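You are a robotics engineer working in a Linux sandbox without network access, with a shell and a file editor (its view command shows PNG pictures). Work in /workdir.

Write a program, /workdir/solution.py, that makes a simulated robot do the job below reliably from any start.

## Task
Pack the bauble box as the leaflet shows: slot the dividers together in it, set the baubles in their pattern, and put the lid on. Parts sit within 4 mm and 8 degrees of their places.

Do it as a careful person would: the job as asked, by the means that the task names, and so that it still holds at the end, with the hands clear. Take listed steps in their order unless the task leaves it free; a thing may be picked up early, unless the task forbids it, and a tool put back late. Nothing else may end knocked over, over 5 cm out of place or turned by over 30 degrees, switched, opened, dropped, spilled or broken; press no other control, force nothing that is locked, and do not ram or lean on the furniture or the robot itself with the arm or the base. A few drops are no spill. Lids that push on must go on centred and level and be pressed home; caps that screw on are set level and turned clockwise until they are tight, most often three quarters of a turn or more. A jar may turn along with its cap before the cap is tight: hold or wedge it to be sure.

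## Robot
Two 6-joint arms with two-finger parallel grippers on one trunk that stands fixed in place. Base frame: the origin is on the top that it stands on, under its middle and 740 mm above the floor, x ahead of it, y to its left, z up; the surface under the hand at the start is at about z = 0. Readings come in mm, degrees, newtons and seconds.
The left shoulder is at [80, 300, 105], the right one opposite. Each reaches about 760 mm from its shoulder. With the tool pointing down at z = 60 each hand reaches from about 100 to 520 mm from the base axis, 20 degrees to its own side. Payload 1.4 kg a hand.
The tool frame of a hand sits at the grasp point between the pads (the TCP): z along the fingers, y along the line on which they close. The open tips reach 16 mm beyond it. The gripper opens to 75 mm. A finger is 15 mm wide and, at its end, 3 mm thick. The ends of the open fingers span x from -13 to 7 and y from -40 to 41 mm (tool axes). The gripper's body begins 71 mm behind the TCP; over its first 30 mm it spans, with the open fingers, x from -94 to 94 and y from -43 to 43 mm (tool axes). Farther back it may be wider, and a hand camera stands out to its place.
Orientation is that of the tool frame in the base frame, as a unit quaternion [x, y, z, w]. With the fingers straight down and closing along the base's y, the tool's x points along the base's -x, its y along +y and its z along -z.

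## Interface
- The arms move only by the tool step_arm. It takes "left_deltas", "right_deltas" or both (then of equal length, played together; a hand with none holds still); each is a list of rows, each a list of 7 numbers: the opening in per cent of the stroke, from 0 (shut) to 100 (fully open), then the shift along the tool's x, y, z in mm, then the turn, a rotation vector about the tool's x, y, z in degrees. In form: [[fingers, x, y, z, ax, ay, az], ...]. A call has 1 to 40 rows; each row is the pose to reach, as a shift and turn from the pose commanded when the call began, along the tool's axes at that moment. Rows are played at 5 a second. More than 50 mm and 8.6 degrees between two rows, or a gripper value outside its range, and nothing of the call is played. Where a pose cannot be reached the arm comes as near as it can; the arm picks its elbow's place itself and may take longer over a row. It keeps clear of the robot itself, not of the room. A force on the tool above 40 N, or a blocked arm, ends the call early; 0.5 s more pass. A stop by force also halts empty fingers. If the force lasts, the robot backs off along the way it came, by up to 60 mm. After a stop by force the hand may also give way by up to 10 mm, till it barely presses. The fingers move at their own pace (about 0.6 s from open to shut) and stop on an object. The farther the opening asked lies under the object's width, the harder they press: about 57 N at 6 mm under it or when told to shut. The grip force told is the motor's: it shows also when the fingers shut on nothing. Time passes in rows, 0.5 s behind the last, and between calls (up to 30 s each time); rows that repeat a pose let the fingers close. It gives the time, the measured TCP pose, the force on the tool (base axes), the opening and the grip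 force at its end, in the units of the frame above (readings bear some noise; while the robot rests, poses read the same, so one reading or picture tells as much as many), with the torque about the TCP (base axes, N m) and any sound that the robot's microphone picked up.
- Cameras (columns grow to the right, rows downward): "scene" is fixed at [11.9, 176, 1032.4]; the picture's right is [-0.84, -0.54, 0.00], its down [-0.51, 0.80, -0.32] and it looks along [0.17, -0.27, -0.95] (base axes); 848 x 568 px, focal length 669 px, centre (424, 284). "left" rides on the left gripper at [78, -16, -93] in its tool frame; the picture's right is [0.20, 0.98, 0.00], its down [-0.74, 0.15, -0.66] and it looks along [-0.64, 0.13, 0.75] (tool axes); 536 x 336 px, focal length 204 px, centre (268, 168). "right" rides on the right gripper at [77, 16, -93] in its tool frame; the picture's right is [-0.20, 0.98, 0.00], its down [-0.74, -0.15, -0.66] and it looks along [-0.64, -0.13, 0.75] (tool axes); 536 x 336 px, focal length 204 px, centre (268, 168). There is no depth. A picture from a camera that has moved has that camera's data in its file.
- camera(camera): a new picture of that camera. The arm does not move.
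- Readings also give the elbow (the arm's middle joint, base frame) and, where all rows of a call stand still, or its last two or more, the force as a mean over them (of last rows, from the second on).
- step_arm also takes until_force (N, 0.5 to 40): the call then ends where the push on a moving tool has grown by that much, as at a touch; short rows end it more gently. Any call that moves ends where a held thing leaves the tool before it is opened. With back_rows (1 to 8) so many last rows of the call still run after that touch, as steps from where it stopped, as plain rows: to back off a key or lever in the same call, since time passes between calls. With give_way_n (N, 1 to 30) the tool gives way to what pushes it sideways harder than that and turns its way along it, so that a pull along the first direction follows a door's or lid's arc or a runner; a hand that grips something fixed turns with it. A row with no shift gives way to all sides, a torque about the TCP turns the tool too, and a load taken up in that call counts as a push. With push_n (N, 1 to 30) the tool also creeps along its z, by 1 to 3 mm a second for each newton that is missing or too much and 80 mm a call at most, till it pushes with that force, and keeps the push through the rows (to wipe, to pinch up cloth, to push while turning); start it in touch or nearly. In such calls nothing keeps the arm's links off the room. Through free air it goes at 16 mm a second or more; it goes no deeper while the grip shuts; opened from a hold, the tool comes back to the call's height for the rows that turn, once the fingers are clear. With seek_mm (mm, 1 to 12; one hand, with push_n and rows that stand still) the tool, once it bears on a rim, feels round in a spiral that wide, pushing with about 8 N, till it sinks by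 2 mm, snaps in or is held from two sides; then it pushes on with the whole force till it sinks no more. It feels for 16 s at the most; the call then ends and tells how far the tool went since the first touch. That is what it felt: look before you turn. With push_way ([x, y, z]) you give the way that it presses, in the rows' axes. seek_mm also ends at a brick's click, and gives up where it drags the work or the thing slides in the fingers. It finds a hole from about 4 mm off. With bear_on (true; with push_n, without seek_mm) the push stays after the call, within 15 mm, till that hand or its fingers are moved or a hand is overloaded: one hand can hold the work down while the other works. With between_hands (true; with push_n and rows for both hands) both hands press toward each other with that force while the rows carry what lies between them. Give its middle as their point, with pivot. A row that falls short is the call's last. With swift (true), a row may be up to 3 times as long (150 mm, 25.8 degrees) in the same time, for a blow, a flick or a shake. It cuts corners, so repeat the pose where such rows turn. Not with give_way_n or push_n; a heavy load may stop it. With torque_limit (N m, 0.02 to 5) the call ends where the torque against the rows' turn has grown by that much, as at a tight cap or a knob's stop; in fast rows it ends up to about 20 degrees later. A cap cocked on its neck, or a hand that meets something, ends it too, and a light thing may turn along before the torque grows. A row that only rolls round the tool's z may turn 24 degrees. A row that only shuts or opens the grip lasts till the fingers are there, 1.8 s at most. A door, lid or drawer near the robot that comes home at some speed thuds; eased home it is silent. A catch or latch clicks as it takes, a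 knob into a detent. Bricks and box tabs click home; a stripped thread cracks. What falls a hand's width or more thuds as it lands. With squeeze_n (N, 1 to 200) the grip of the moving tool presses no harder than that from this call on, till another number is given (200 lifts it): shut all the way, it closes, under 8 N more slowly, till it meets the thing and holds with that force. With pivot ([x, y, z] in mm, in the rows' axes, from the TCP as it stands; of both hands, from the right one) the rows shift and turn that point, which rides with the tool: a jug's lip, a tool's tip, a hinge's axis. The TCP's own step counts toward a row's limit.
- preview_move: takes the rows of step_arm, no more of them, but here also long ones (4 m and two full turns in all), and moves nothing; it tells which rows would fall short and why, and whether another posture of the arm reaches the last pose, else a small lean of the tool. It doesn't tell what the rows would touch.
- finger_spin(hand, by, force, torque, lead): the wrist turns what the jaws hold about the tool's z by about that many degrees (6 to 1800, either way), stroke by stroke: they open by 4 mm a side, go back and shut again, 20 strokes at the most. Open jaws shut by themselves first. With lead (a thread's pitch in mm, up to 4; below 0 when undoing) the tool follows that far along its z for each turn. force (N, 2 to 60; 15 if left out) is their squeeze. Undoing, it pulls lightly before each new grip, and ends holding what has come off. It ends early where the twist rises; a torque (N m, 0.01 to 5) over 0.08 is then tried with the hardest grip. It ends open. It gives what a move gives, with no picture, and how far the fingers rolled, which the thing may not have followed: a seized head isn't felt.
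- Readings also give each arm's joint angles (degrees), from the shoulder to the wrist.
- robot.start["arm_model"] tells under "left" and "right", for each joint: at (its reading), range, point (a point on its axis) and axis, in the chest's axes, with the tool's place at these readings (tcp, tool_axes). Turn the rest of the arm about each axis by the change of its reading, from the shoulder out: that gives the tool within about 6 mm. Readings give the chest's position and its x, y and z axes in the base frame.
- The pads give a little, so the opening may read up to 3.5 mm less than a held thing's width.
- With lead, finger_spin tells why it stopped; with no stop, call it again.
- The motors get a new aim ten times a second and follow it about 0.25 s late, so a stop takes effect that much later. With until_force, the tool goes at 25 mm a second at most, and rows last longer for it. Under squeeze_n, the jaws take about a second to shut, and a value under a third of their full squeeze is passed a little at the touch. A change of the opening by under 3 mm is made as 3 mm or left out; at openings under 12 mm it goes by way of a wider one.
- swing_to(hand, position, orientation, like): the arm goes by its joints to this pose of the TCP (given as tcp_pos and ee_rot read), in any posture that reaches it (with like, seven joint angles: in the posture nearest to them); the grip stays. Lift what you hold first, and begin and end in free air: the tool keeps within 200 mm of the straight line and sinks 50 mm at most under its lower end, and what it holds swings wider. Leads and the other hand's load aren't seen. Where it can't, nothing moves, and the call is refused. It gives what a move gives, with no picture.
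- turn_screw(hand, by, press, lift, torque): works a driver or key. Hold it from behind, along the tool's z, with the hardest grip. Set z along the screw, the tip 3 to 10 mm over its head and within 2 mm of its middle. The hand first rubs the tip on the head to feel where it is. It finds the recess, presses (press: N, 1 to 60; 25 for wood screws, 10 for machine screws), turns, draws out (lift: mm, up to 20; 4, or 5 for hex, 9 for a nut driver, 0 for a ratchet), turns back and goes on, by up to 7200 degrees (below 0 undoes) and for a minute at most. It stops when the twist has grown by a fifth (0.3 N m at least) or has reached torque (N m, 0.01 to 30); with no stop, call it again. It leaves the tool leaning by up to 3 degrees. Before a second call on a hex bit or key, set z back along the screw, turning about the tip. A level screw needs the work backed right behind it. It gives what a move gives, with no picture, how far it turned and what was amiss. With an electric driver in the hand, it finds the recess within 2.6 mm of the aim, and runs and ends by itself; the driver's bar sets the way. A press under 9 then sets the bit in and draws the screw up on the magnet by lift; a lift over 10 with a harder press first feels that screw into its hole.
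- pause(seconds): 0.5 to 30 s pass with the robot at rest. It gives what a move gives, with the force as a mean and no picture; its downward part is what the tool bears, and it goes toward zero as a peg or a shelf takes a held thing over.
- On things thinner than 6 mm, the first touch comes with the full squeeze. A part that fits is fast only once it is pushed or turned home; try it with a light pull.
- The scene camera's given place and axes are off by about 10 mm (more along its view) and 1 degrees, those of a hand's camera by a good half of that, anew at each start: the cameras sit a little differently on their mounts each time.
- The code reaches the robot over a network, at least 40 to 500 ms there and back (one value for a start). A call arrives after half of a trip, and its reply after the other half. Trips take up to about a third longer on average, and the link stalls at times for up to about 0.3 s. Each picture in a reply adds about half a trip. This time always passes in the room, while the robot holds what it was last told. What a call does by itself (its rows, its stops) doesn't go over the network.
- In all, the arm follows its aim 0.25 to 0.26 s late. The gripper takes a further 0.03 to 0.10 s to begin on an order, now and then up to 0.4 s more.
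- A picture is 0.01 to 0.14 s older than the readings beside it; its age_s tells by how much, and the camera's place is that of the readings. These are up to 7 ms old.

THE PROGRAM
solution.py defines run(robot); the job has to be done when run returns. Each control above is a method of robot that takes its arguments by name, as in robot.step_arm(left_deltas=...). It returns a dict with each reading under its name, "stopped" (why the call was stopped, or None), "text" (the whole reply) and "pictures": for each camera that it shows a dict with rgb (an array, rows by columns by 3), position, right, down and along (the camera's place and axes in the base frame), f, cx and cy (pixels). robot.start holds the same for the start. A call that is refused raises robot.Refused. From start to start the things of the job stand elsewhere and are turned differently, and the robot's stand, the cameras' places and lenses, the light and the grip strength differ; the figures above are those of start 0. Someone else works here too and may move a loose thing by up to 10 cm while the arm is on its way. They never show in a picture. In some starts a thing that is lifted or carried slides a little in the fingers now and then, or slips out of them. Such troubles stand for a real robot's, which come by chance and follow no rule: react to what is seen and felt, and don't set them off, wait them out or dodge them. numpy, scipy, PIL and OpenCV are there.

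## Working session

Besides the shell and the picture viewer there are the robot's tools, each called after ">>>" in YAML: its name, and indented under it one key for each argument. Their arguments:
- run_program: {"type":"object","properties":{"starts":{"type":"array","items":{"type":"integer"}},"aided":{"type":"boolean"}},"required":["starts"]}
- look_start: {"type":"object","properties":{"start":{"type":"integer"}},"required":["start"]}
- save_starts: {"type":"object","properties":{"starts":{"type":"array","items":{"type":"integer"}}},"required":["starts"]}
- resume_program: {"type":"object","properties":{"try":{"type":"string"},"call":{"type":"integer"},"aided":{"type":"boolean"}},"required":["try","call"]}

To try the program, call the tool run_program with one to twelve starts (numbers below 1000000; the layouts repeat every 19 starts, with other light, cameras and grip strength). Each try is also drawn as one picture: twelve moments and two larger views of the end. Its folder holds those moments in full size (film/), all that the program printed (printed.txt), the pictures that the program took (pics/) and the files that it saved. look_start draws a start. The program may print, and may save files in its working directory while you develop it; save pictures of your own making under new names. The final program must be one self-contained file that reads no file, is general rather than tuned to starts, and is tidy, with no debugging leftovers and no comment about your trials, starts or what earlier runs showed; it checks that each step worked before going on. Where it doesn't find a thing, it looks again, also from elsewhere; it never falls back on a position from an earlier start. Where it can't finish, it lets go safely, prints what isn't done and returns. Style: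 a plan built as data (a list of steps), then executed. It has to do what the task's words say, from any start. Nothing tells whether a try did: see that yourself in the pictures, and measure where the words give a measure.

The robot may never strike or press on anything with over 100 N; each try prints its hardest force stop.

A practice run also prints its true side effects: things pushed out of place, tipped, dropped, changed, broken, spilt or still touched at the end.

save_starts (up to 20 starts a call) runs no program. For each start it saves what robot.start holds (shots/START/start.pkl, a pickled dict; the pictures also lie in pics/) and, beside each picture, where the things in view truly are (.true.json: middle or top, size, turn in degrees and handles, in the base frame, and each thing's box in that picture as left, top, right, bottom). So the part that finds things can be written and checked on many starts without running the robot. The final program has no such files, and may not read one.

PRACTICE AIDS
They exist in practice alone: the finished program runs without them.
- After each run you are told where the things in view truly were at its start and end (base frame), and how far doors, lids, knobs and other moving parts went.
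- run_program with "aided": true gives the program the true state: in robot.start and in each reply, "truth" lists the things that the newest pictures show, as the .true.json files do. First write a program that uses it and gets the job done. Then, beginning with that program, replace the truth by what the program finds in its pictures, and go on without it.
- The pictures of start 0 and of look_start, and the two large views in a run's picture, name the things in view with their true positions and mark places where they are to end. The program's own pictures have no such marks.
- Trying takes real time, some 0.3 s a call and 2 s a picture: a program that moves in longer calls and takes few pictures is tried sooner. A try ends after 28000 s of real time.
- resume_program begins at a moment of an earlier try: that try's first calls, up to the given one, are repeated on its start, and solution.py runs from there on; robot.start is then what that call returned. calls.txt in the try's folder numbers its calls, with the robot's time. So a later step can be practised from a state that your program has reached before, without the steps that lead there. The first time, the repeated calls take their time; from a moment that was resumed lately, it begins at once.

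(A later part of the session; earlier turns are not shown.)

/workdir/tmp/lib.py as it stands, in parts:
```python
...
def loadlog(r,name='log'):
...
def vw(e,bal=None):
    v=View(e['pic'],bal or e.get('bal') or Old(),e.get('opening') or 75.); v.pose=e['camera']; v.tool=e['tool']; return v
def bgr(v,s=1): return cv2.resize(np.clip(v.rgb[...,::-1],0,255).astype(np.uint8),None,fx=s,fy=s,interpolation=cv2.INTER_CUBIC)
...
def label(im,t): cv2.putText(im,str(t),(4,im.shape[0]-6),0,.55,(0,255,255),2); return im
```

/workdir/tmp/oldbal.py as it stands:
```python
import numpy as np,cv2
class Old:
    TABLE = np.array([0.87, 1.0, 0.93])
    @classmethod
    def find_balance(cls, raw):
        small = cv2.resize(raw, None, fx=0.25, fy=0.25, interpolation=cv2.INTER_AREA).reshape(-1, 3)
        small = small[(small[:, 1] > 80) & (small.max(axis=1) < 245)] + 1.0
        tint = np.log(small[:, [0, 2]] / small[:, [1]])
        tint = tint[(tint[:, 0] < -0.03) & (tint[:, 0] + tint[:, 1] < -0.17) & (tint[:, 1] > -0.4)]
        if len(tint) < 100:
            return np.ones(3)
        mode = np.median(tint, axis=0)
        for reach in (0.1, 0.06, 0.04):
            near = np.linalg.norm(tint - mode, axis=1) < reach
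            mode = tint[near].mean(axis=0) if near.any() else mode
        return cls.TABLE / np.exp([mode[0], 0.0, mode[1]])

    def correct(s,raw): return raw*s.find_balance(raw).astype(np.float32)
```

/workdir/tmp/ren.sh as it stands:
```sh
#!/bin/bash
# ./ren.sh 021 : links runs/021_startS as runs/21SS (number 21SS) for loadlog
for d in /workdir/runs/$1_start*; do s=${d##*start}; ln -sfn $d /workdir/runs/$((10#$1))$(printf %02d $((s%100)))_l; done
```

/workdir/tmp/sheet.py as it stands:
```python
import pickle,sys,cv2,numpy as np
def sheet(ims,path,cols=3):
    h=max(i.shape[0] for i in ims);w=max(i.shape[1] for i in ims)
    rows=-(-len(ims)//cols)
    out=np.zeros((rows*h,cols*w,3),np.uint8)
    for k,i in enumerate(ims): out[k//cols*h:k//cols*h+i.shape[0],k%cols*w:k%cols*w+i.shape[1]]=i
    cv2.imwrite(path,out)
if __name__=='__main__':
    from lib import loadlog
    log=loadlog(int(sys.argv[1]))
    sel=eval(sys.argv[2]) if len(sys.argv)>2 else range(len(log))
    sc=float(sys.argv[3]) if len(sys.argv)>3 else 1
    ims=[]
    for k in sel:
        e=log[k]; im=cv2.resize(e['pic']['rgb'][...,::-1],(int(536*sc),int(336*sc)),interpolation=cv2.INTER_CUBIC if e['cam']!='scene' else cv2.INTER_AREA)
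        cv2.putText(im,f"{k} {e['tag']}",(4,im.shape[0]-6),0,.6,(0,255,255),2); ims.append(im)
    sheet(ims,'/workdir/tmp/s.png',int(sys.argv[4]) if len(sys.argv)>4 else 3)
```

>>> run_program:
  starts: [120,121,122,123,124,125]
  aided: true

```text
start 120: the program ran to its end; ended at 1175 s after 706 calls; force stops 0; side effects: none; picture: runs/047_start120/film.png
truly, at the start (base frame, mm): bauble box middle [308.0, 183.0, 27.0], turned 79.0 degrees; red divider middle [423.0, 467.0, 26.0], turned -86.0 degrees; red divider middle [470.0, 470.0, 26.0], turned -86.0 degrees; green divider middle [412.0, -20.0, 26.0], turned -90.0 degrees; green divider middle [460.0, -20.0, 26.0], turned -90.0 degrees; silver bauble middle [142.0, -9.0, 21.0], turned -45.0 degrees; gold bauble middle [147.0, -98.0, 21.0], turned -6.0 degrees; gold bauble middle [153.0, 56.0, 21.0], turned -10.0 degrees; gold bauble middle [302.0, -172.0, 17.0], turned -180.0 degrees; gold bauble middle [292.0, 44.0, 33.0], turned -90.0 degrees; red bauble middle [292.0, -20.0, 33.0], turned -90.0 degrees; red bauble middle [354.0, 44.0, 33.0], turned -90.0 degrees; red bauble middle [292.0, -84.0, 33.0], turned -90.0 degrees; red bauble middle [354.0, -20.0, 33.0], turned -90.0 degrees; window lid middle [309.0, 369.0, 37.0], turned -83.0 degrees; parts board middle [351.0, 461.0, 8.0], turned -86.0 degrees
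truly, at the end (base frame, mm): bauble box middle [311.0, 174.0, 27.0], turned 85.0 degrees; red divider middle [334.0, 171.0, 24.0], turned -95.0 degrees; red divider middle [289.0, 177.0, 24.0], turned -95.0 degrees; green divider middle [310.0, 151.0, 24.0], turned -8.0 degrees; green divider middle [314.0, 197.0, 24.0], turned -7.0 degrees; silver bauble middle [312.0, 174.0, 25.0], turned 12.0 degrees; gold bauble middle [309.0, 125.0, 25.0], turned -20.0 degrees; gold bauble middle [265.0, 178.0, 25.0], turned 35.0 degrees; gold bauble middle [360.0, 170.0, 25.0], turned 15.0 degrees; gold bauble middle [316.0, 220.0, 25.0], turned -46.0 degrees; red bauble middle [260.0, 133.0, 23.0], turned 30.0 degrees; red bauble middle [268.0, 225.0, 25.0], turned -66.0 degrees; red bauble middle [679.0, -25.0, 18.0], turned 73.0 degrees; red bauble middle [272.0, 142.0, 55.0], turned -89.0 degrees; window lid middle [309.0, 369.0, 37.0], turned -83.0 degrees; parts board middle [351.0, 461.0, 8.0], turned -86.0 degrees
gold bauble at the first side: injected slip
gold bauble at the third side: injected slip
gold bauble at the third side: the gold bauble at the third side doesn't sit right
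red bauble in the second corner: injected slip
red bauble in the second corner: the red bauble has slipped out
red bauble in the second corner: the red bauble in the second corner doesn't sit right
red bauble in the second corner: the red bauble has slipped out
red bauble in the second corner: the red bauble in the second corner doesn't sit right
red bauble in the second corner: the red bauble in the second corner doesn't sit right
red bauble in the second corner: the red bauble in the second corner doesn't sit right
red bauble in the second corner: no red bauble is to be found
Not done: red bauble in the second corner; red bauble in the third corner; red bauble in the fourth corner; pink lid on the box
end t 1175.3 pics 190

start 121: the program ran to its end; ended at 1250 s after 796 calls; force stops 0; side effects: none; picture: runs/047_start121/film.png
truly, at the start (base frame, mm): bauble box middle [317.0, 126.0, 27.0], turned -9.0 degrees; red divider middle [417.0, 384.0, 26.0], turned -93.0 degrees; red divider middle [465.0, 381.0, 26.0], turned -93.0 degrees; green divider middle [412.0, -120.0, 26.0], turned -90.0 degrees; green divider middle [460.0, -120.0, 26.0], turned -90.0 degrees; silver bauble middle [166.0, -232.0, 21.0], turned 159.0 degrees; gold bauble middle [137.0, -165.0, 21.0], turned 84.0 degrees; gold bauble middle [169.0, -57.0, 21.0], turned 126.0 degrees; gold bauble middle [354.0, -184.0, 33.0], turned -90.0 degrees; gold bauble middle [292.0, -56.0, 33.0], turned -90.0 degrees; red bauble middle [446.0, -264.0, 18.0], turned -180.0 degrees; red bauble middle [291.0, -123.0, 33.0], turned 0.0 degrees; red bauble middle [292.0, -184.0, 33.0], turned -90.0 degrees; red bauble middle [354.0, -120.0, 33.0], turned -90.0 degrees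; window lid middle [261.0, 338.0, 37.0], turned 110.0 degrees; parts board middle [345.0, 388.0, 8.0], turned -93.0 degrees
truly, at the end (base frame, mm): bauble box middle [317.0, 126.0, 27.0], turned -9.0 degrees; red divider middle [321.0, 149.0, 24.0], turned 171.0 degrees; red divider middle [313.0, 103.0, 24.0], turned 171.0 degrees; green divider middle [340.0, 123.0, 24.0], turned -99.0 degrees; green divider middle [295.0, 130.0, 24.0], turned -99.0 degrees; silver bauble middle [316.0, 125.0, 25.0], turned -151.0 degrees; gold bauble middle [325.0, 173.0, 25.0], turned 161.0 degrees; gold bauble middle [309.0, 81.0, 25.0], turned 158.0 degrees; gold bauble middle [362.0, 119.0, 25.0], turned -10.0 degrees; gold bauble middle [270.0, 134.0, 25.0], turned -83.0 degrees; red bauble middle [280.0, 180.0, 25.0], turned -89.0 degrees; red bauble middle [264.0, 88.0, 25.0], turned -8.0 degrees; red bauble middle [369.0, 165.0, 25.0], turned -43.0 degrees; red bauble middle [355.0, 71.0, 25.0], turned -39.0 degrees; window lid middle [317.0, 126.0, 58.0], turned 171.0 degrees; parts board middle [345.0, 388.0, 8.0], turned -93.0 degrees
green divider in the first notches: injected slip
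gold bauble at the first side: injected slip
gold bauble at the first side: the gold bauble at the first side doesn't sit right
gold bauble at the first side: the gold bauble at the first side doesn't sit right
gold bauble at the first side: the gold bauble at the first side doesn't sit right
gold bauble at the third side: injected slip
gold bauble at the third side: the gold bauble at the third side doesn't sit right
red bauble in the second corner: injected slip
red bauble in the third corner: injected slip
pink lid on the box: injected slip
The box is packed.
end t 1250.0 pics 175

start 122: the program ran to its end; ended at 989 s after 554 calls; force stops 0; side effects: none; picture: runs/047_start122/film.png
truly, at the start (base frame, mm): bauble box middle [350.0, 145.0, 27.0], turned -93.0 degrees; red divider middle [407.0, 364.0, 26.0], turned -93.0 degrees; red divider middle [455.0, 361.0, 26.0], turned -93.0 degrees; green divider middle [412.0, -120.0, 26.0], turned -90.0 degrees; green divider middle [460.0, -120.0, 26.0], turned -90.0 degrees; silver bauble middle [164.0, -152.0, 21.0], turned -4.0 degrees; gold bauble middle [135.0, -7.0, 21.0], turned -165.0 degrees; gold bauble middle [166.0, -81.0, 21.0], turned -167.0 degrees; gold bauble middle [354.0, -184.0, 33.0], turned -90.0 degrees; gold bauble middle [292.0, -56.0, 33.0], turned -90.0 degrees; red bauble middle [292.0, -120.0, 33.0], turned -90.0 degrees; red bauble middle [354.0, -56.0, 33.0], turned -90.0 degrees; red bauble middle [292.0, -184.0, 33.0], turned -90.0 degrees; red bauble middle [354.0, -120.0, 33.0], turned -90.0 degrees; window lid middle [267.0, 396.0, 37.0], turned -150.0 degrees; parts board middle [335.0, 368.0, 8.0], turned -93.0 degrees
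truly, at the end (base frame, mm): bauble box middle [359.0, 143.0, 27.0], turned -93.0 degrees; red divider middle [382.0, 142.0, 24.0], turned 87.0 degrees; red divider middle [336.0, 144.0, 24.0], turned 87.0 degrees; green divider middle [358.0, 120.0, 24.0], turned -2.0 degrees; green divider middle [361.0, 166.0, 24.0], turned -3.0 degrees; silver bauble middle [359.0, 143.0, 25.0], turned 43.0 degrees; gold bauble middle [311.0, 145.0, 25.0], turned -126.0 degrees; gold bauble middle [404.0, 93.0, 25.0], turned 10.0 degrees; gold bauble middle [355.0, 96.0, 25.0], turned -52.0 degrees; gold bauble middle [362.0, 189.0, 25.0], turned -59.0 degrees; red bauble middle [292.0, -184.0, 33.0], turned -90.0 degrees; red bauble middle [354.0, -120.0, 33.0], turned -90.0 degrees; window lid middle [268.0, 396.0, 37.0], turned -149.0 degrees; parts board middle [335.0, 368.0, 8.0], turned -93.0 degrees; parts board middle [340.0, -120.0, 8.0], turned -90.0 degrees
gold bauble at the first side: injected slip
gold bauble at the first side: the gold bauble at the first side doesn't sit right
gold bauble at the first side: the gold bauble at the first side doesn't sit right
gold bauble at the third side: injected slip
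gold bauble at the fourth side: no gold bauble is to be found
gold bauble at the fourth side: no gold bauble is to be found
gold bauble at the fourth side: no gold bauble is to be found
gold bauble at the fourth side: no gold bauble is to be found
gold bauble at the fourth side: no gold bauble is to be found
gold bauble at the fourth side: no gold bauble is to be found
gold bauble at the fourth side: no gold bauble is to be found
gold bauble at the fourth side: no gold bauble is to be found
Not done: gold bauble at the fourth side; red bauble in the first corner; red bauble in the second corner; red bauble in the third corner; red bauble in the fourth corner; pink lid on the box
end t 988.6 pics 164

start 123: the program ran to its end; ended at 1025 s after 566 calls; force stops 0; side effects: none; picture: runs/047_start123/film.png
truly, at the start (base frame, mm): bauble box middle [277.0, 138.0, 27.0], turned 124.0 degrees; red divider middle [415.0, 405.0, 26.0], turned -78.0 degrees; red divider middle [462.0, 415.0, 26.0], turned -78.0 degrees; green divider middle [418.0, -111.0, 26.0], turned -90.0 degrees; green divider middle [466.0, -111.0, 26.0], turned -90.0 degrees; silver bauble middle [132.0, -198.0, 21.0], turned -92.0 degrees; gold bauble middle [158.0, -131.0, 21.0], turned 3.0 degrees; gold bauble middle [137.0, -58.0, 21.0], turned 165.0 degrees; gold bauble middle [406.0, -264.0, 17.0], turned 95.0 degrees; gold bauble middle [297.0, -48.0, 33.0], turned -90.0 degrees; red bauble middle [298.0, -112.0, 33.0], turned -90.0 degrees; red bauble middle [359.0, -48.0, 33.0], turned -90.0 degrees; red bauble middle [298.0, -176.0, 33.0], turned -90.0 degrees; red bauble middle [360.0, -112.0, 33.0], turned -90.0 degrees; window lid middle [282.0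, 474.0, 37.0], turned 161.0 degrees; parts board middle [345.0, 391.0, 8.0], turned -78.0 degrees
truly, at the end (base frame, mm): bauble box middle [277.0, 138.0, 27.0], turned 123.0 degrees; red divider middle [296.0, 151.0, 24.0], turned 124.0 degrees; red divider middle [257.0, 125.0, 24.0], turned 123.0 degrees; green divider middle [289.0, 119.0, 24.0], turned -147.0 degrees; green divider middle [264.0, 157.0, 24.0], turned -147.0 degrees; silver bauble middle [277.0, 142.0, 26.0], turned 8.0 degrees; gold bauble middle [272.0, 127.0, 57.0], turned 41.0 degrees; gold bauble middle [237.0, 113.0, 25.0], turned -163.0 degrees; gold bauble middle [303.0, 97.0, 25.0], turned 58.0 degrees; gold bauble middle [249.0, 177.0, 25.0], turned -67.0 degrees; red bauble middle [298.0, -112.0, 33.0], turned -90.0 degrees; red bauble middle [359.0, -48.0, 33.0], turned -90.0 degrees; red bauble middle [298.0, -176.0, 33.0], turned -90.0 degrees; red bauble middle [360.0, -112.0, 33.0], turned -90.0 degrees; window lid middle [282.0, 474.0, 37.0], turned 161.0 degrees; parts board middle [345.0, 391.0, 8.0], turned -78.0 degrees
green divider in the first notches: injected slip
gold bauble at the first side: injected slip
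gold bauble at the third side: injected slip
gold bauble at the fourth side: no gold bauble is to be found
gold bauble at the fourth side: no gold bauble is to be found
gold bauble at the fourth side: no gold bauble is to be found
gold bauble at the fourth side: no gold bauble is to be found
gold bauble at the fourth side: no gold bauble is to be found
gold bauble at the fourth side: no gold bauble is to be found
gold bauble at the fourth side: no gold bauble is to be found
gold bauble at the fourth side: no gold bauble is to be found
Not done: gold bauble at the fourth side; red bauble in the first corner; red bauble in the second corner; red bauble in the third corner; red bauble in the fourth corner; pink lid on the box
end t 1025.0 pics 168

start 124: the program ran to its end; ended at 1302 s after 718 calls; force stops 0; side effects: none; picture: runs/047_start124/film.png
truly, at the start (base frame, mm): bauble box middle [291.0, 159.0, 27.0], turned 156.0 degrees; red divider middle [363.0, 397.0, 26.0], turned -84.0 degrees; red divider middle [411.0, 402.0, 26.0], turned -84.0 degrees; green divider middle [362.0, -120.0, 26.0], turned -90.0 degrees; green divider middle [410.0, -120.0, 26.0], turned -90.0 degrees; silver bauble middle [116.0, -158.0, 21.0], turned 53.0 degrees; gold bauble middle [180.0, -56.0, 33.0], turned -90.0 degrees; gold bauble middle [113.0, -43.0, 21.0], turned 131.0 degrees; gold bauble middle [304.0, -184.0, 33.0], turned -90.0 degrees; gold bauble middle [242.0, -56.0, 33.0], turned -90.0 degrees; red bauble middle [403.0, -276.0, 17.0], turned -142.0 degrees; red bauble middle [354.0, 29.0, 18.0], turned -90.0 degrees; red bauble middle [242.0, -184.0, 33.0], turned -90.0 degrees; red bauble middle [304.0, -120.0, 33.0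], turned -90.0 degrees; window lid middle [240.0, 384.0, 37.0], turned -84.0 degrees; parts board middle [291.0, 389.0, 8.0], turned -84.0 degrees
truly, at the end (base frame, mm): bauble box middle [289.0, 160.0, 27.0], turned 156.0 degrees; red divider middle [299.0, 181.0, 24.0], turned 156.0 degrees; red divider middle [280.0, 139.0, 24.0], turned 156.0 degrees; green divider middle [310.0, 151.0, 24.0], turned -115.0 degrees; green divider middle [268.0, 170.0, 24.0], turned -114.0 degrees; silver bauble middle [290.0, 162.0, 25.0], turned 77.0 degrees; gold bauble middle [270.0, 116.0, 25.0], turned -64.0 degrees; gold bauble middle [308.0, 203.0, 25.0], turned 69.0 degrees; gold bauble middle [333.0, 143.0, 25.0], turned -65.0 degrees; gold bauble middle [246.0, 178.0, 25.0], turned -65.0 degrees; red bauble middle [267.0, 221.0, 25.0], turned -70.0 degrees; red bauble middle [228.0, 136.0, 25.0], turned -76.0 degrees; red bauble middle [350.0, 184.0, 25.0], turned -43.0 degrees; red bauble middle [311.0, 98.0, 25.0], turned -95.0 degrees; window lid middle [290.0, 160.0, 58.0], turned -114.0 degrees; parts board middle [291.0, 389.0, 8.0], turned -84.0 degrees
gold bauble at the first side: injected slip
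gold bauble at the third side: injected slip
red bauble in the second corner: injected slip
red bauble in the third corner: injected slip
pink lid on the box: injected slip
The box is packed.
end t 1301.9 pics 164

start 125: the program ran to its end; ended at 1573 s after 893 calls; force stops 0; side effects: baubles red0 on the floor; picture: runs/047_start125/film.png
truly, at the start (base frame, mm): bauble box middle [261.0, 35.0, 27.0], turned 75.0 degrees; red divider middle [402.0, 289.0, 26.0], turned -100.0 degrees; red divider middle [449.0, 280.0, 26.0], turned -100.0 degrees; green divider middle [412.0, -220.0, 26.0], turned -90.0 degrees; green divider middle [460.0, -220.0, 26.0], turned -90.0 degrees; silver bauble middle [142.0, -327.0, 21.0], turned -100.0 degrees; gold bauble middle [230.0, -156.0, 33.0], turned -90.0 degrees; gold bauble middle [156.0, -201.0, 21.0], turned -38.0 degrees; gold bauble middle [354.0, -284.0, 33.0], turned -90.0 degrees; gold bauble middle [292.0, -156.0, 33.0], turned -90.0 degrees; red bauble middle [292.0, -220.0, 33.0], turned -90.0 degrees; red bauble middle [449.0, -61.0, 17.0], turned -162.0 degrees; red bauble middle [292.0, -284.0, 33.0], turned -90.0 degrees; red bauble middle [394.0, -387.0, 17.0], turned -127.0 degrees; window lid middle [288.0, 366.0, 37.0], turned 113.0 degrees; parts board middle [331.0, 301.0, 8.0], turned -100.0 degrees
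truly, at the end (base frame, mm): bauble box middle [262.0, 35.0, 27.0], turned 75.0 degrees; red divider middle [284.0, 29.0, 24.0], turned 75.0 degrees; red divider middle [239.0, 40.0, 24.0], turned 75.0 degrees; green divider middle [256.0, 13.0, 24.0], turned -15.0 degrees; green divider middle [268.0, 57.0, 24.0], turned -13.0 degrees; silver bauble middle [262.0, 35.0, 25.0], turned -109.0 degrees; gold bauble middle [216.0, 47.0, 25.0], turned -66.0 degrees; gold bauble middle [309.0, 27.0, 25.0], turned -149.0 degrees; gold bauble middle [249.0, -11.0, 25.0], turned -36.0 degrees; gold bauble middle [275.0, 79.0, 25.0], turned -56.0 degrees; red bauble middle [229.0, 94.0, 25.0], turned -57.0 degrees; red bauble middle [203.0, 3.0, 25.0], turned -37.0 degrees; red bauble middle [294.0, -22.0, 25.0], turned -36.0 degrees; window lid middle [290.0, 365.0, 37.0], turned 114.0 degrees; parts board middle [333.0, 301.0, 8.0], turned -100.0 degrees; parts board middle [340.0, -220.0, 8.0], turned -90.0 degrees
green divider in the first notches: injected slip
silver bauble in the middle: the fingers don't get down to the silver bauble
gold bauble at the first side: injected slip
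gold bauble at the third side: injected slip
gold bauble at the fourth side: the gold bauble at the fourth side doesn't sit right
gold bauble at the fourth side: the fingers don't get down to the gold bauble
gold bauble at the fourth side: the fingers don't get down to the gold bauble
gold bauble at the fourth side: the fingers don't get down to the gold bauble
gold bauble at the fourth side: the gold bauble at the fourth side doesn't sit right
red bauble in the first corner: the red bauble doesn't lie as it did
red bauble in the second corner: injected slip
red bauble in the third corner: injected slip
red bauble in the fourth corner: no red bauble is to be found
red bauble in the fourth corner: no red bauble is to be found
red bauble in the fourth corner: no red bauble is to be found
red bauble in the fourth corner: no red bauble is to be found
red bauble in the fourth corner: no red bauble is to be found
red bauble in the fourth corner: no red bauble is to be found
red bauble in the fourth corner: no red bauble is to be found
red bauble in the fourth corner: no red bauble is to be found
Not done: gold bauble at the fourth side; red bauble in the fourth corner; pink lid on the box
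end t 1573.1 pics 256
```

```bash
cd /workdir; ./tmp/ren.sh 047; for s in 122 123; do echo == $s; awk '/INJ!/{n++} n>=2' runs/047_start$s/dev.txt | cut -c1-170 | grep -v "    held\|     down" | head -48; done
```

```text
== 122
 518.4 #320 p69 INJ! near the gold bauble [366.2  73.   81.2] [-69.4 -10.5  81.2]
 522.8 #323 p69   over True [36.5 18.  85.8 61.5 90.2  3.5]
 522.8 #323 p69 STEP gold bauble at the third side EXC
 522.8 #323 p69 PRINT gold bauble at the third side: injected slip
 536.3 #332 p72     box not seen
 549.5 #338 p75     box not seen
 561.6 #343 p77     box not seen
 577.0 #350 p80   recover None
 581.6 #352 p81     refit True [ 354.  -185.5   29.9] | est-true [-0.  -1.5 -0.1] tilt 0/0 raw 5 ev 2.14 1.00 1.00 0.95
 581.6 #352 p81   inspect the gold bauble True [ 354.  -185.5   29.9] | est-true [-0.  -1.5 -0.1] tilt 0/0
 590.2 #355 p82     refit True [ 354.4 -184.7   29.9] | est-true [ 0.4 -0.7 -0.1] tilt 0/0 raw 2 ev 3.73 1.00 0.98 0.90
 600.8 #364 p83   pick None right the gold bauble cost 3 rel 21 open 8.2 [ 23.4  -1.  107.6  53.7  90.8   3.2]
 603.6 #366 p84   over True [54.5 43.6 43.7 70.6 87.9 -2.3]
 619.2 #376 p85   sits True 2 ev 2.6 SLOT| est-true [1.5 0.1 0. ] tilt 0/0
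 619.2 #376 p85 STEP gold bauble at the third side None
 626.6 #379 p86     box [359.4 140.   -0.1] yaw 87.0 tilt 0.2 lanes 1.4 ([359.0, 143.0, 27.0], -93.0)
 639.5 #384 p88     box not seen
 645.7 #387 p89     box not seen
 661.8 #393 p91     box not seen
 668.0 #395 p92     box not seen
 681.0 #400 p94     box [356.7 145.6  -0.5] yaw 87.2 tilt 0.3 lanes 1.4 ([359.0, 143.0, 27.0], -93.0)
 689.2 #404 p96 STEP gold bauble at the fourth side EXC
 689.2 #404 p96 PRINT gold bauble at the fourth side: no gold bauble is to be found
 693.2 #405 p96   recover None
 697.2 #407 p97     box not seen
 708.9 #413 p100     box not seen
 717.3 #416 p101     box not seen
 737.5 #427 p106 STEP gold bauble at the fourth side EXC
 737.5 #427 p106 PRINT gold bauble at the fourth side: no gold bauble is to be found
 741.5 #428 p106   recover None
 744.2 #430 p107     box not seen
 770.0 #443 p113     box not seen
 774.9 #445 p114     box not seen
 774.9 #445 p114 STEP gold bauble at the fourth side EXC
 774.9 #445 p114 PRINT gold bauble at the fourth side: no gold bauble is to be found
 779.9 #446 p114   recover None
 786.9 #450 p116     box not seen
 807.5 #462 p122 STEP gold bauble at the fourth side EXC
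 807.5 #462 p122 PRINT gold bauble at the fourth side: no gold bauble is to be found
 811.9 #463 p122   recover None
 840.3 #479 p130     box [348.9 142.1  -0.3] yaw 87.7 tilt 0.1 lanes 1.4 ([359.0, 143.0, 27.0], -93.0)
 840.3 #479 p130 STEP gold bauble at the fourth side EXC
 840.3 #479 p130 PRINT gold bauble at the fourth side: no gold bauble is to be found
 847.0 #480 p130   recover None
 882.0 #502 p141 STEP gold bauble at the fourth side EXC
 882.0 #502 p141 PRINT gold bauble at the fourth side: no gold bauble is to be found
 886.6 #503 p141   recover None
 929.6 #526 p152 STEP gold bauble at the fourth side EXC
== 123
 347.2 #216 p44 INJ! own the gold bauble [248.9 176.7  84.4] [47.7  1.6 84.4]
 351.2 #219 p44   over True [ 36.1 -17.7 119.9  62.8  89.7  -0.4]
 351.2 #219 p44 STEP gold bauble at the first side EXC
 351.2 #219 p44 PRINT gold bauble at the first side: injected slip
 356.8 #223 p44   recover None
 359.5 #225 p45   sits True 1 ev 2.4 SLOT| est-true [2.4 0.4 0. ] tilt 0/0
 359.5 #225 p45 STEP gold bauble at the first side None
 362.2 #227 p46     refit True [134.8 -57.1  17.8] | est-true [-2.2  0.9 -0.2] tilt 0/0 raw 0 ev 2.37 1.00 1.00 0.96
 362.2 #227 p46   inspect the gold bauble True [134.8 -57.1  17.8] | est-true [-2.2  0.9 -0.2] tilt 0/0
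 366.8 #229 p47     refit True [136.4 -58.   18.1] | est-true [-0.6  0.   0.1] tilt 0/0 raw 1 ev 4.45 1.00 1.00 0.99
 375.7 #236 p48   pick None left the gold bauble cost 0 rel 16 open 7.9 [80.3 16.2 85.3 63.5 89.5  0.3]
 377.8 #238 p49   over True [ 49.9  -9.8 113.2  61.3  90.3   3.4]
 390.9 #248 p50   sits True 2 ev 2.4 SLOT| est-true [ 0.6 -0.6  0. ] tilt 0/0
 390.9 #248 p50 STEP gold bauble at the second side None
 393.7 #250 p51     refit True [ 155.7 -130.2   17.8] | est-true [-2.3  0.8 -0.2] tilt 0/0 raw 2 ev 2.15 1.00 1.00 0.93
 393.7 #250 p51   inspect the gold bauble True [ 155.7 -130.2   17.8] | est-true [-2.3  0.8 -0.2] tilt 0/0
 398.6 #252 p52     refit True [ 156.9 -131.7   18.2] | est-true [-1.1 -0.7  0.2] tilt 0/0 raw 0 ev 4.42 1.00 1.00 0.96
 408.0 #259 p53   pick None left the gold bauble cost 1 rel 16 open 7.6 [79.2 35.2 57.8 72.  89.2 -0.7]
 411.9 #262 p54 INJ! near the gold bauble [289.   79.1  83.2] [-56.2  22.1  83.2]
 415.9 #266 p54   over True [ 46.7   3.4 101.8  60.3  92.4   9.3]
 415.9 #266 p54 STEP gold bauble at the third side EXC
 415.9 #266 p54 PRINT gold bauble at the third side: injected slip
 437.0 #279 p59     box not seen
 445.5 #282 p60     box [275.2 136.8  -0.4] yaw 123.2 tilt 0.1 lanes 1.7 ([277.0, 138.0, 27.0], 123.0)
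 459.2 #287 p62     box not seen
 466.5 #289 p63     box not seen
 474.3 #292 p64     box not seen
 478.7 #293 p64   recover None
 481.5 #295 p65     refit True [ 406.3 -261.1   17.9] | est-true [0.2 0.6 2.8] tilt 49/119 raw 49 ev 0.94 1.00 0.97 0.93
 487.7 #297 p66     refit True [ 405.5 -260.5   18. ] | est-true [-0.4  0.6  0.4] tilt 101/119 raw 101 ev 1.58 1.00 0.97 1.00
 490.6 #299 p67     refit True [ 405.7 -261.9   17.7] | est-true [-0.1 -0.7 -0.2] tilt 109/119 raw 109 ev 2.77 1.00 0.90 0.97
 490.6 #299 p67   inspect the gold bauble True [ 405.7 -261.9   17.7] | est-true [-0.1 -0.7 -0.2] tilt 109/119
 496.2 #301 p68     dimple [236.2 -49.4  30. ] [235.2 -48.4  30. ]
 504.2 #304 p69     refit True [ 404.6 -261.7   17.8] | est-true [-1.3 -0.5 -0.2] tilt 108/119 raw 108 ev 3.62 1.00 0.93 0.95
 514.7 #312 p70   pick None right the gold bauble cost 31 rel 69 open 36.0 [-16.1  33.9  87.3  73.6  52.   69.1]
 530.6 #322 p71   put_down None
 530.6 #322 p71   relay True
 534.7 #324 p72     refit True [236.9 -46.4  30. ] | est-true [-0.3  0.9 -0.4] tilt 29/30 raw 29 ev 2.18 1.00 1.00 0.95
 534.7 #324 p72   inspect the gold bauble True [236.9 -46.4  30. ] | est-true [-0.3  0.9 -0.4] tilt 29/30
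 541.2 #326 p73     refit True [237.7 -45.7  29.7] | est-true [ 0.5  1.5 -0.7] tilt 29/30 raw 29 ev 3.44 1.00 0.92 1.00
 550.4 #334 p74   pick None right the gold bauble cost 4 rel 30 open 36.4 [52.1 22.7 86.  72.3 88.8 -7.9]
 560.5 #341 p75   put_down None
 560.5 #341 p75   relay True
 564.1 #343 p76     refit True [236.9 -46.1  30.1] | est-true [-0.1  0.9  0.1] tilt 0/2 raw 2 ev 2.46 1.00 1.00 0.93
 564.1 #343 p76   inspect the gold bauble True [236.9 -46.1  30.1] | est-true [-0.1  0.9  0.1] tilt 0/2
 575.2 #347 p77     refit True [236.3 -46.8  30.2] | est-true [-0.7  0.2  0.2] tilt 0/2 raw 2 ev 4.28 1.00 1.00 0.96
 583.9 #354 p78   pick None left the gold bauble cost 0 rel 16 open 7.9 [65.1 20.6 79.5 64.8 90.6  5.2]
 585.7 #356 p79   over True [ 41.9   1.5 102.8  60.3  90.9   4.5]
```

```bash
cd /workdir/tmp; grep -n "INJ" ../runs/047_start12[0145]/dev.txt | cut -c1-150; cat > t115.py <<'EOF'
from lib import *
ims=[]
for run,idx in eval(sys.argv[1]):
    L=loadlog(run)
    for i in idx:
        v=vw(L[i]); ims.append(label(bgr(v),f"{run} p{i+1} {L[i]['tag']}"))
while len(ims)%3: ims.append(0*ims[0])
cv2.imwrite('s.png',np.vstack([np.hstack(ims[i:i+3]) for i in range(0,len(ims),3)]))
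EOF
python3 t115.py "[(4722,[69,70,83,84]),(4723,[54,55,56]),(4720,[-1,-30])]"
```

```text
../runs/047_start120/dev.txt:105: 329.0 #210 p43 INJ! own the gold bauble [315.1 225.9  85.1] [44.6  0.5 85.1]
../runs/047_start120/dev.txt:130: 392.4 #254 p53 INJ! near the gold bauble [312.6 116.8  85.1] [-62.6 -17.1  85.1]
../runs/047_start120/dev.txt:205: 619.2 #401 p89 INJ! near the red bauble [252.8 178.1  87.7] [-12.7  53.2  87.7]
../runs/047_start121/dev.txt:60: 203.2 #116 p25 INJ! low the green divider [340.8 126.2  38.9] [-24.3  -2.3  38.9]
../runs/047_start121/dev.txt:111: 349.5 #210 p42 INJ! own the gold bauble [266.2 136.1  85.4] [51.1  0.7 85.4]
../runs/047_start121/dev.txt:199: 576.6 #363 p77 INJ! near the gold bauble [344.8 100.2  82.8] [-31.8  22.5  82.8]
../runs/047_start121/dev.txt:292: 843.1 #538 p116 INJ! near the red bauble [371.6  43.2  82. ] [-67.4  74.   82. ]
../runs/047_start121/dev.txt:328: 965.9 #614 p133 INJ! far the red bauble [375.4 -51.  112.1] [-85.9 167.  112.1]
../runs/047_start121/dev.txt:400:1182.4 #754 p168 INJ! near the pink lid [286.2 104.8 101.5] [ 26.1  27.8 101.5]
../runs/047_start124/dev.txt:108: 397.6 #218 p44 INJ! own the gold bauble [246.9 177.9  85.8] [47.   1.2 85.8]
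../runs/047_start124/dev.txt:133: 465.7 #260 p54 INJ! near the gold bauble [338.9 102.5  83.2] [-69.   32.6  83.2]
../runs/047_start124/dev.txt:223: 819.9 #447 p98 INJ! near the red bauble [353.6  92.4  89.4] [-85.3  36.1  89.4]
../runs/047_start124/dev.txt:273:1013.2 #544 p121 INJ! far the red bauble [347.9 -44.6 110.3] [-134.9  164.   110.3]
../runs/047_start124/dev.txt:339:1246.8 #684 p157 INJ! near the pink lid [265.5 121.8 100. ] [  6.5  45.  100. ]
../runs/047_start125/dev.txt:60: 218.7 #120 p29 INJ! low the green divider [254.9  12.4  38.9] [-23.2   0.4  38.9]
../runs/047_start125/dev.txt:129: 415.1 #250 p58 INJ! own the gold bauble [275.5  79.   87.2] [45.8 -1.5 87.2]
../runs/047_start125/dev.txt:155: 486.9 #299 p69 INJ! near the gold bauble [267.  -34.9  84.5] [-65.8 -23.3  84.5]
../runs/047_start125/dev.txt:287: 859.9 #523 p125 INJ! near the red bauble [180.6  17.7  85. ] [-38.1  74.2  85. ]
../runs/047_start125/dev.txt:341:1080.9 #653 p159 INJ! far the red bauble [ 308.6 -148.6   90.8] [-164.4  -93.7   90.8]
```

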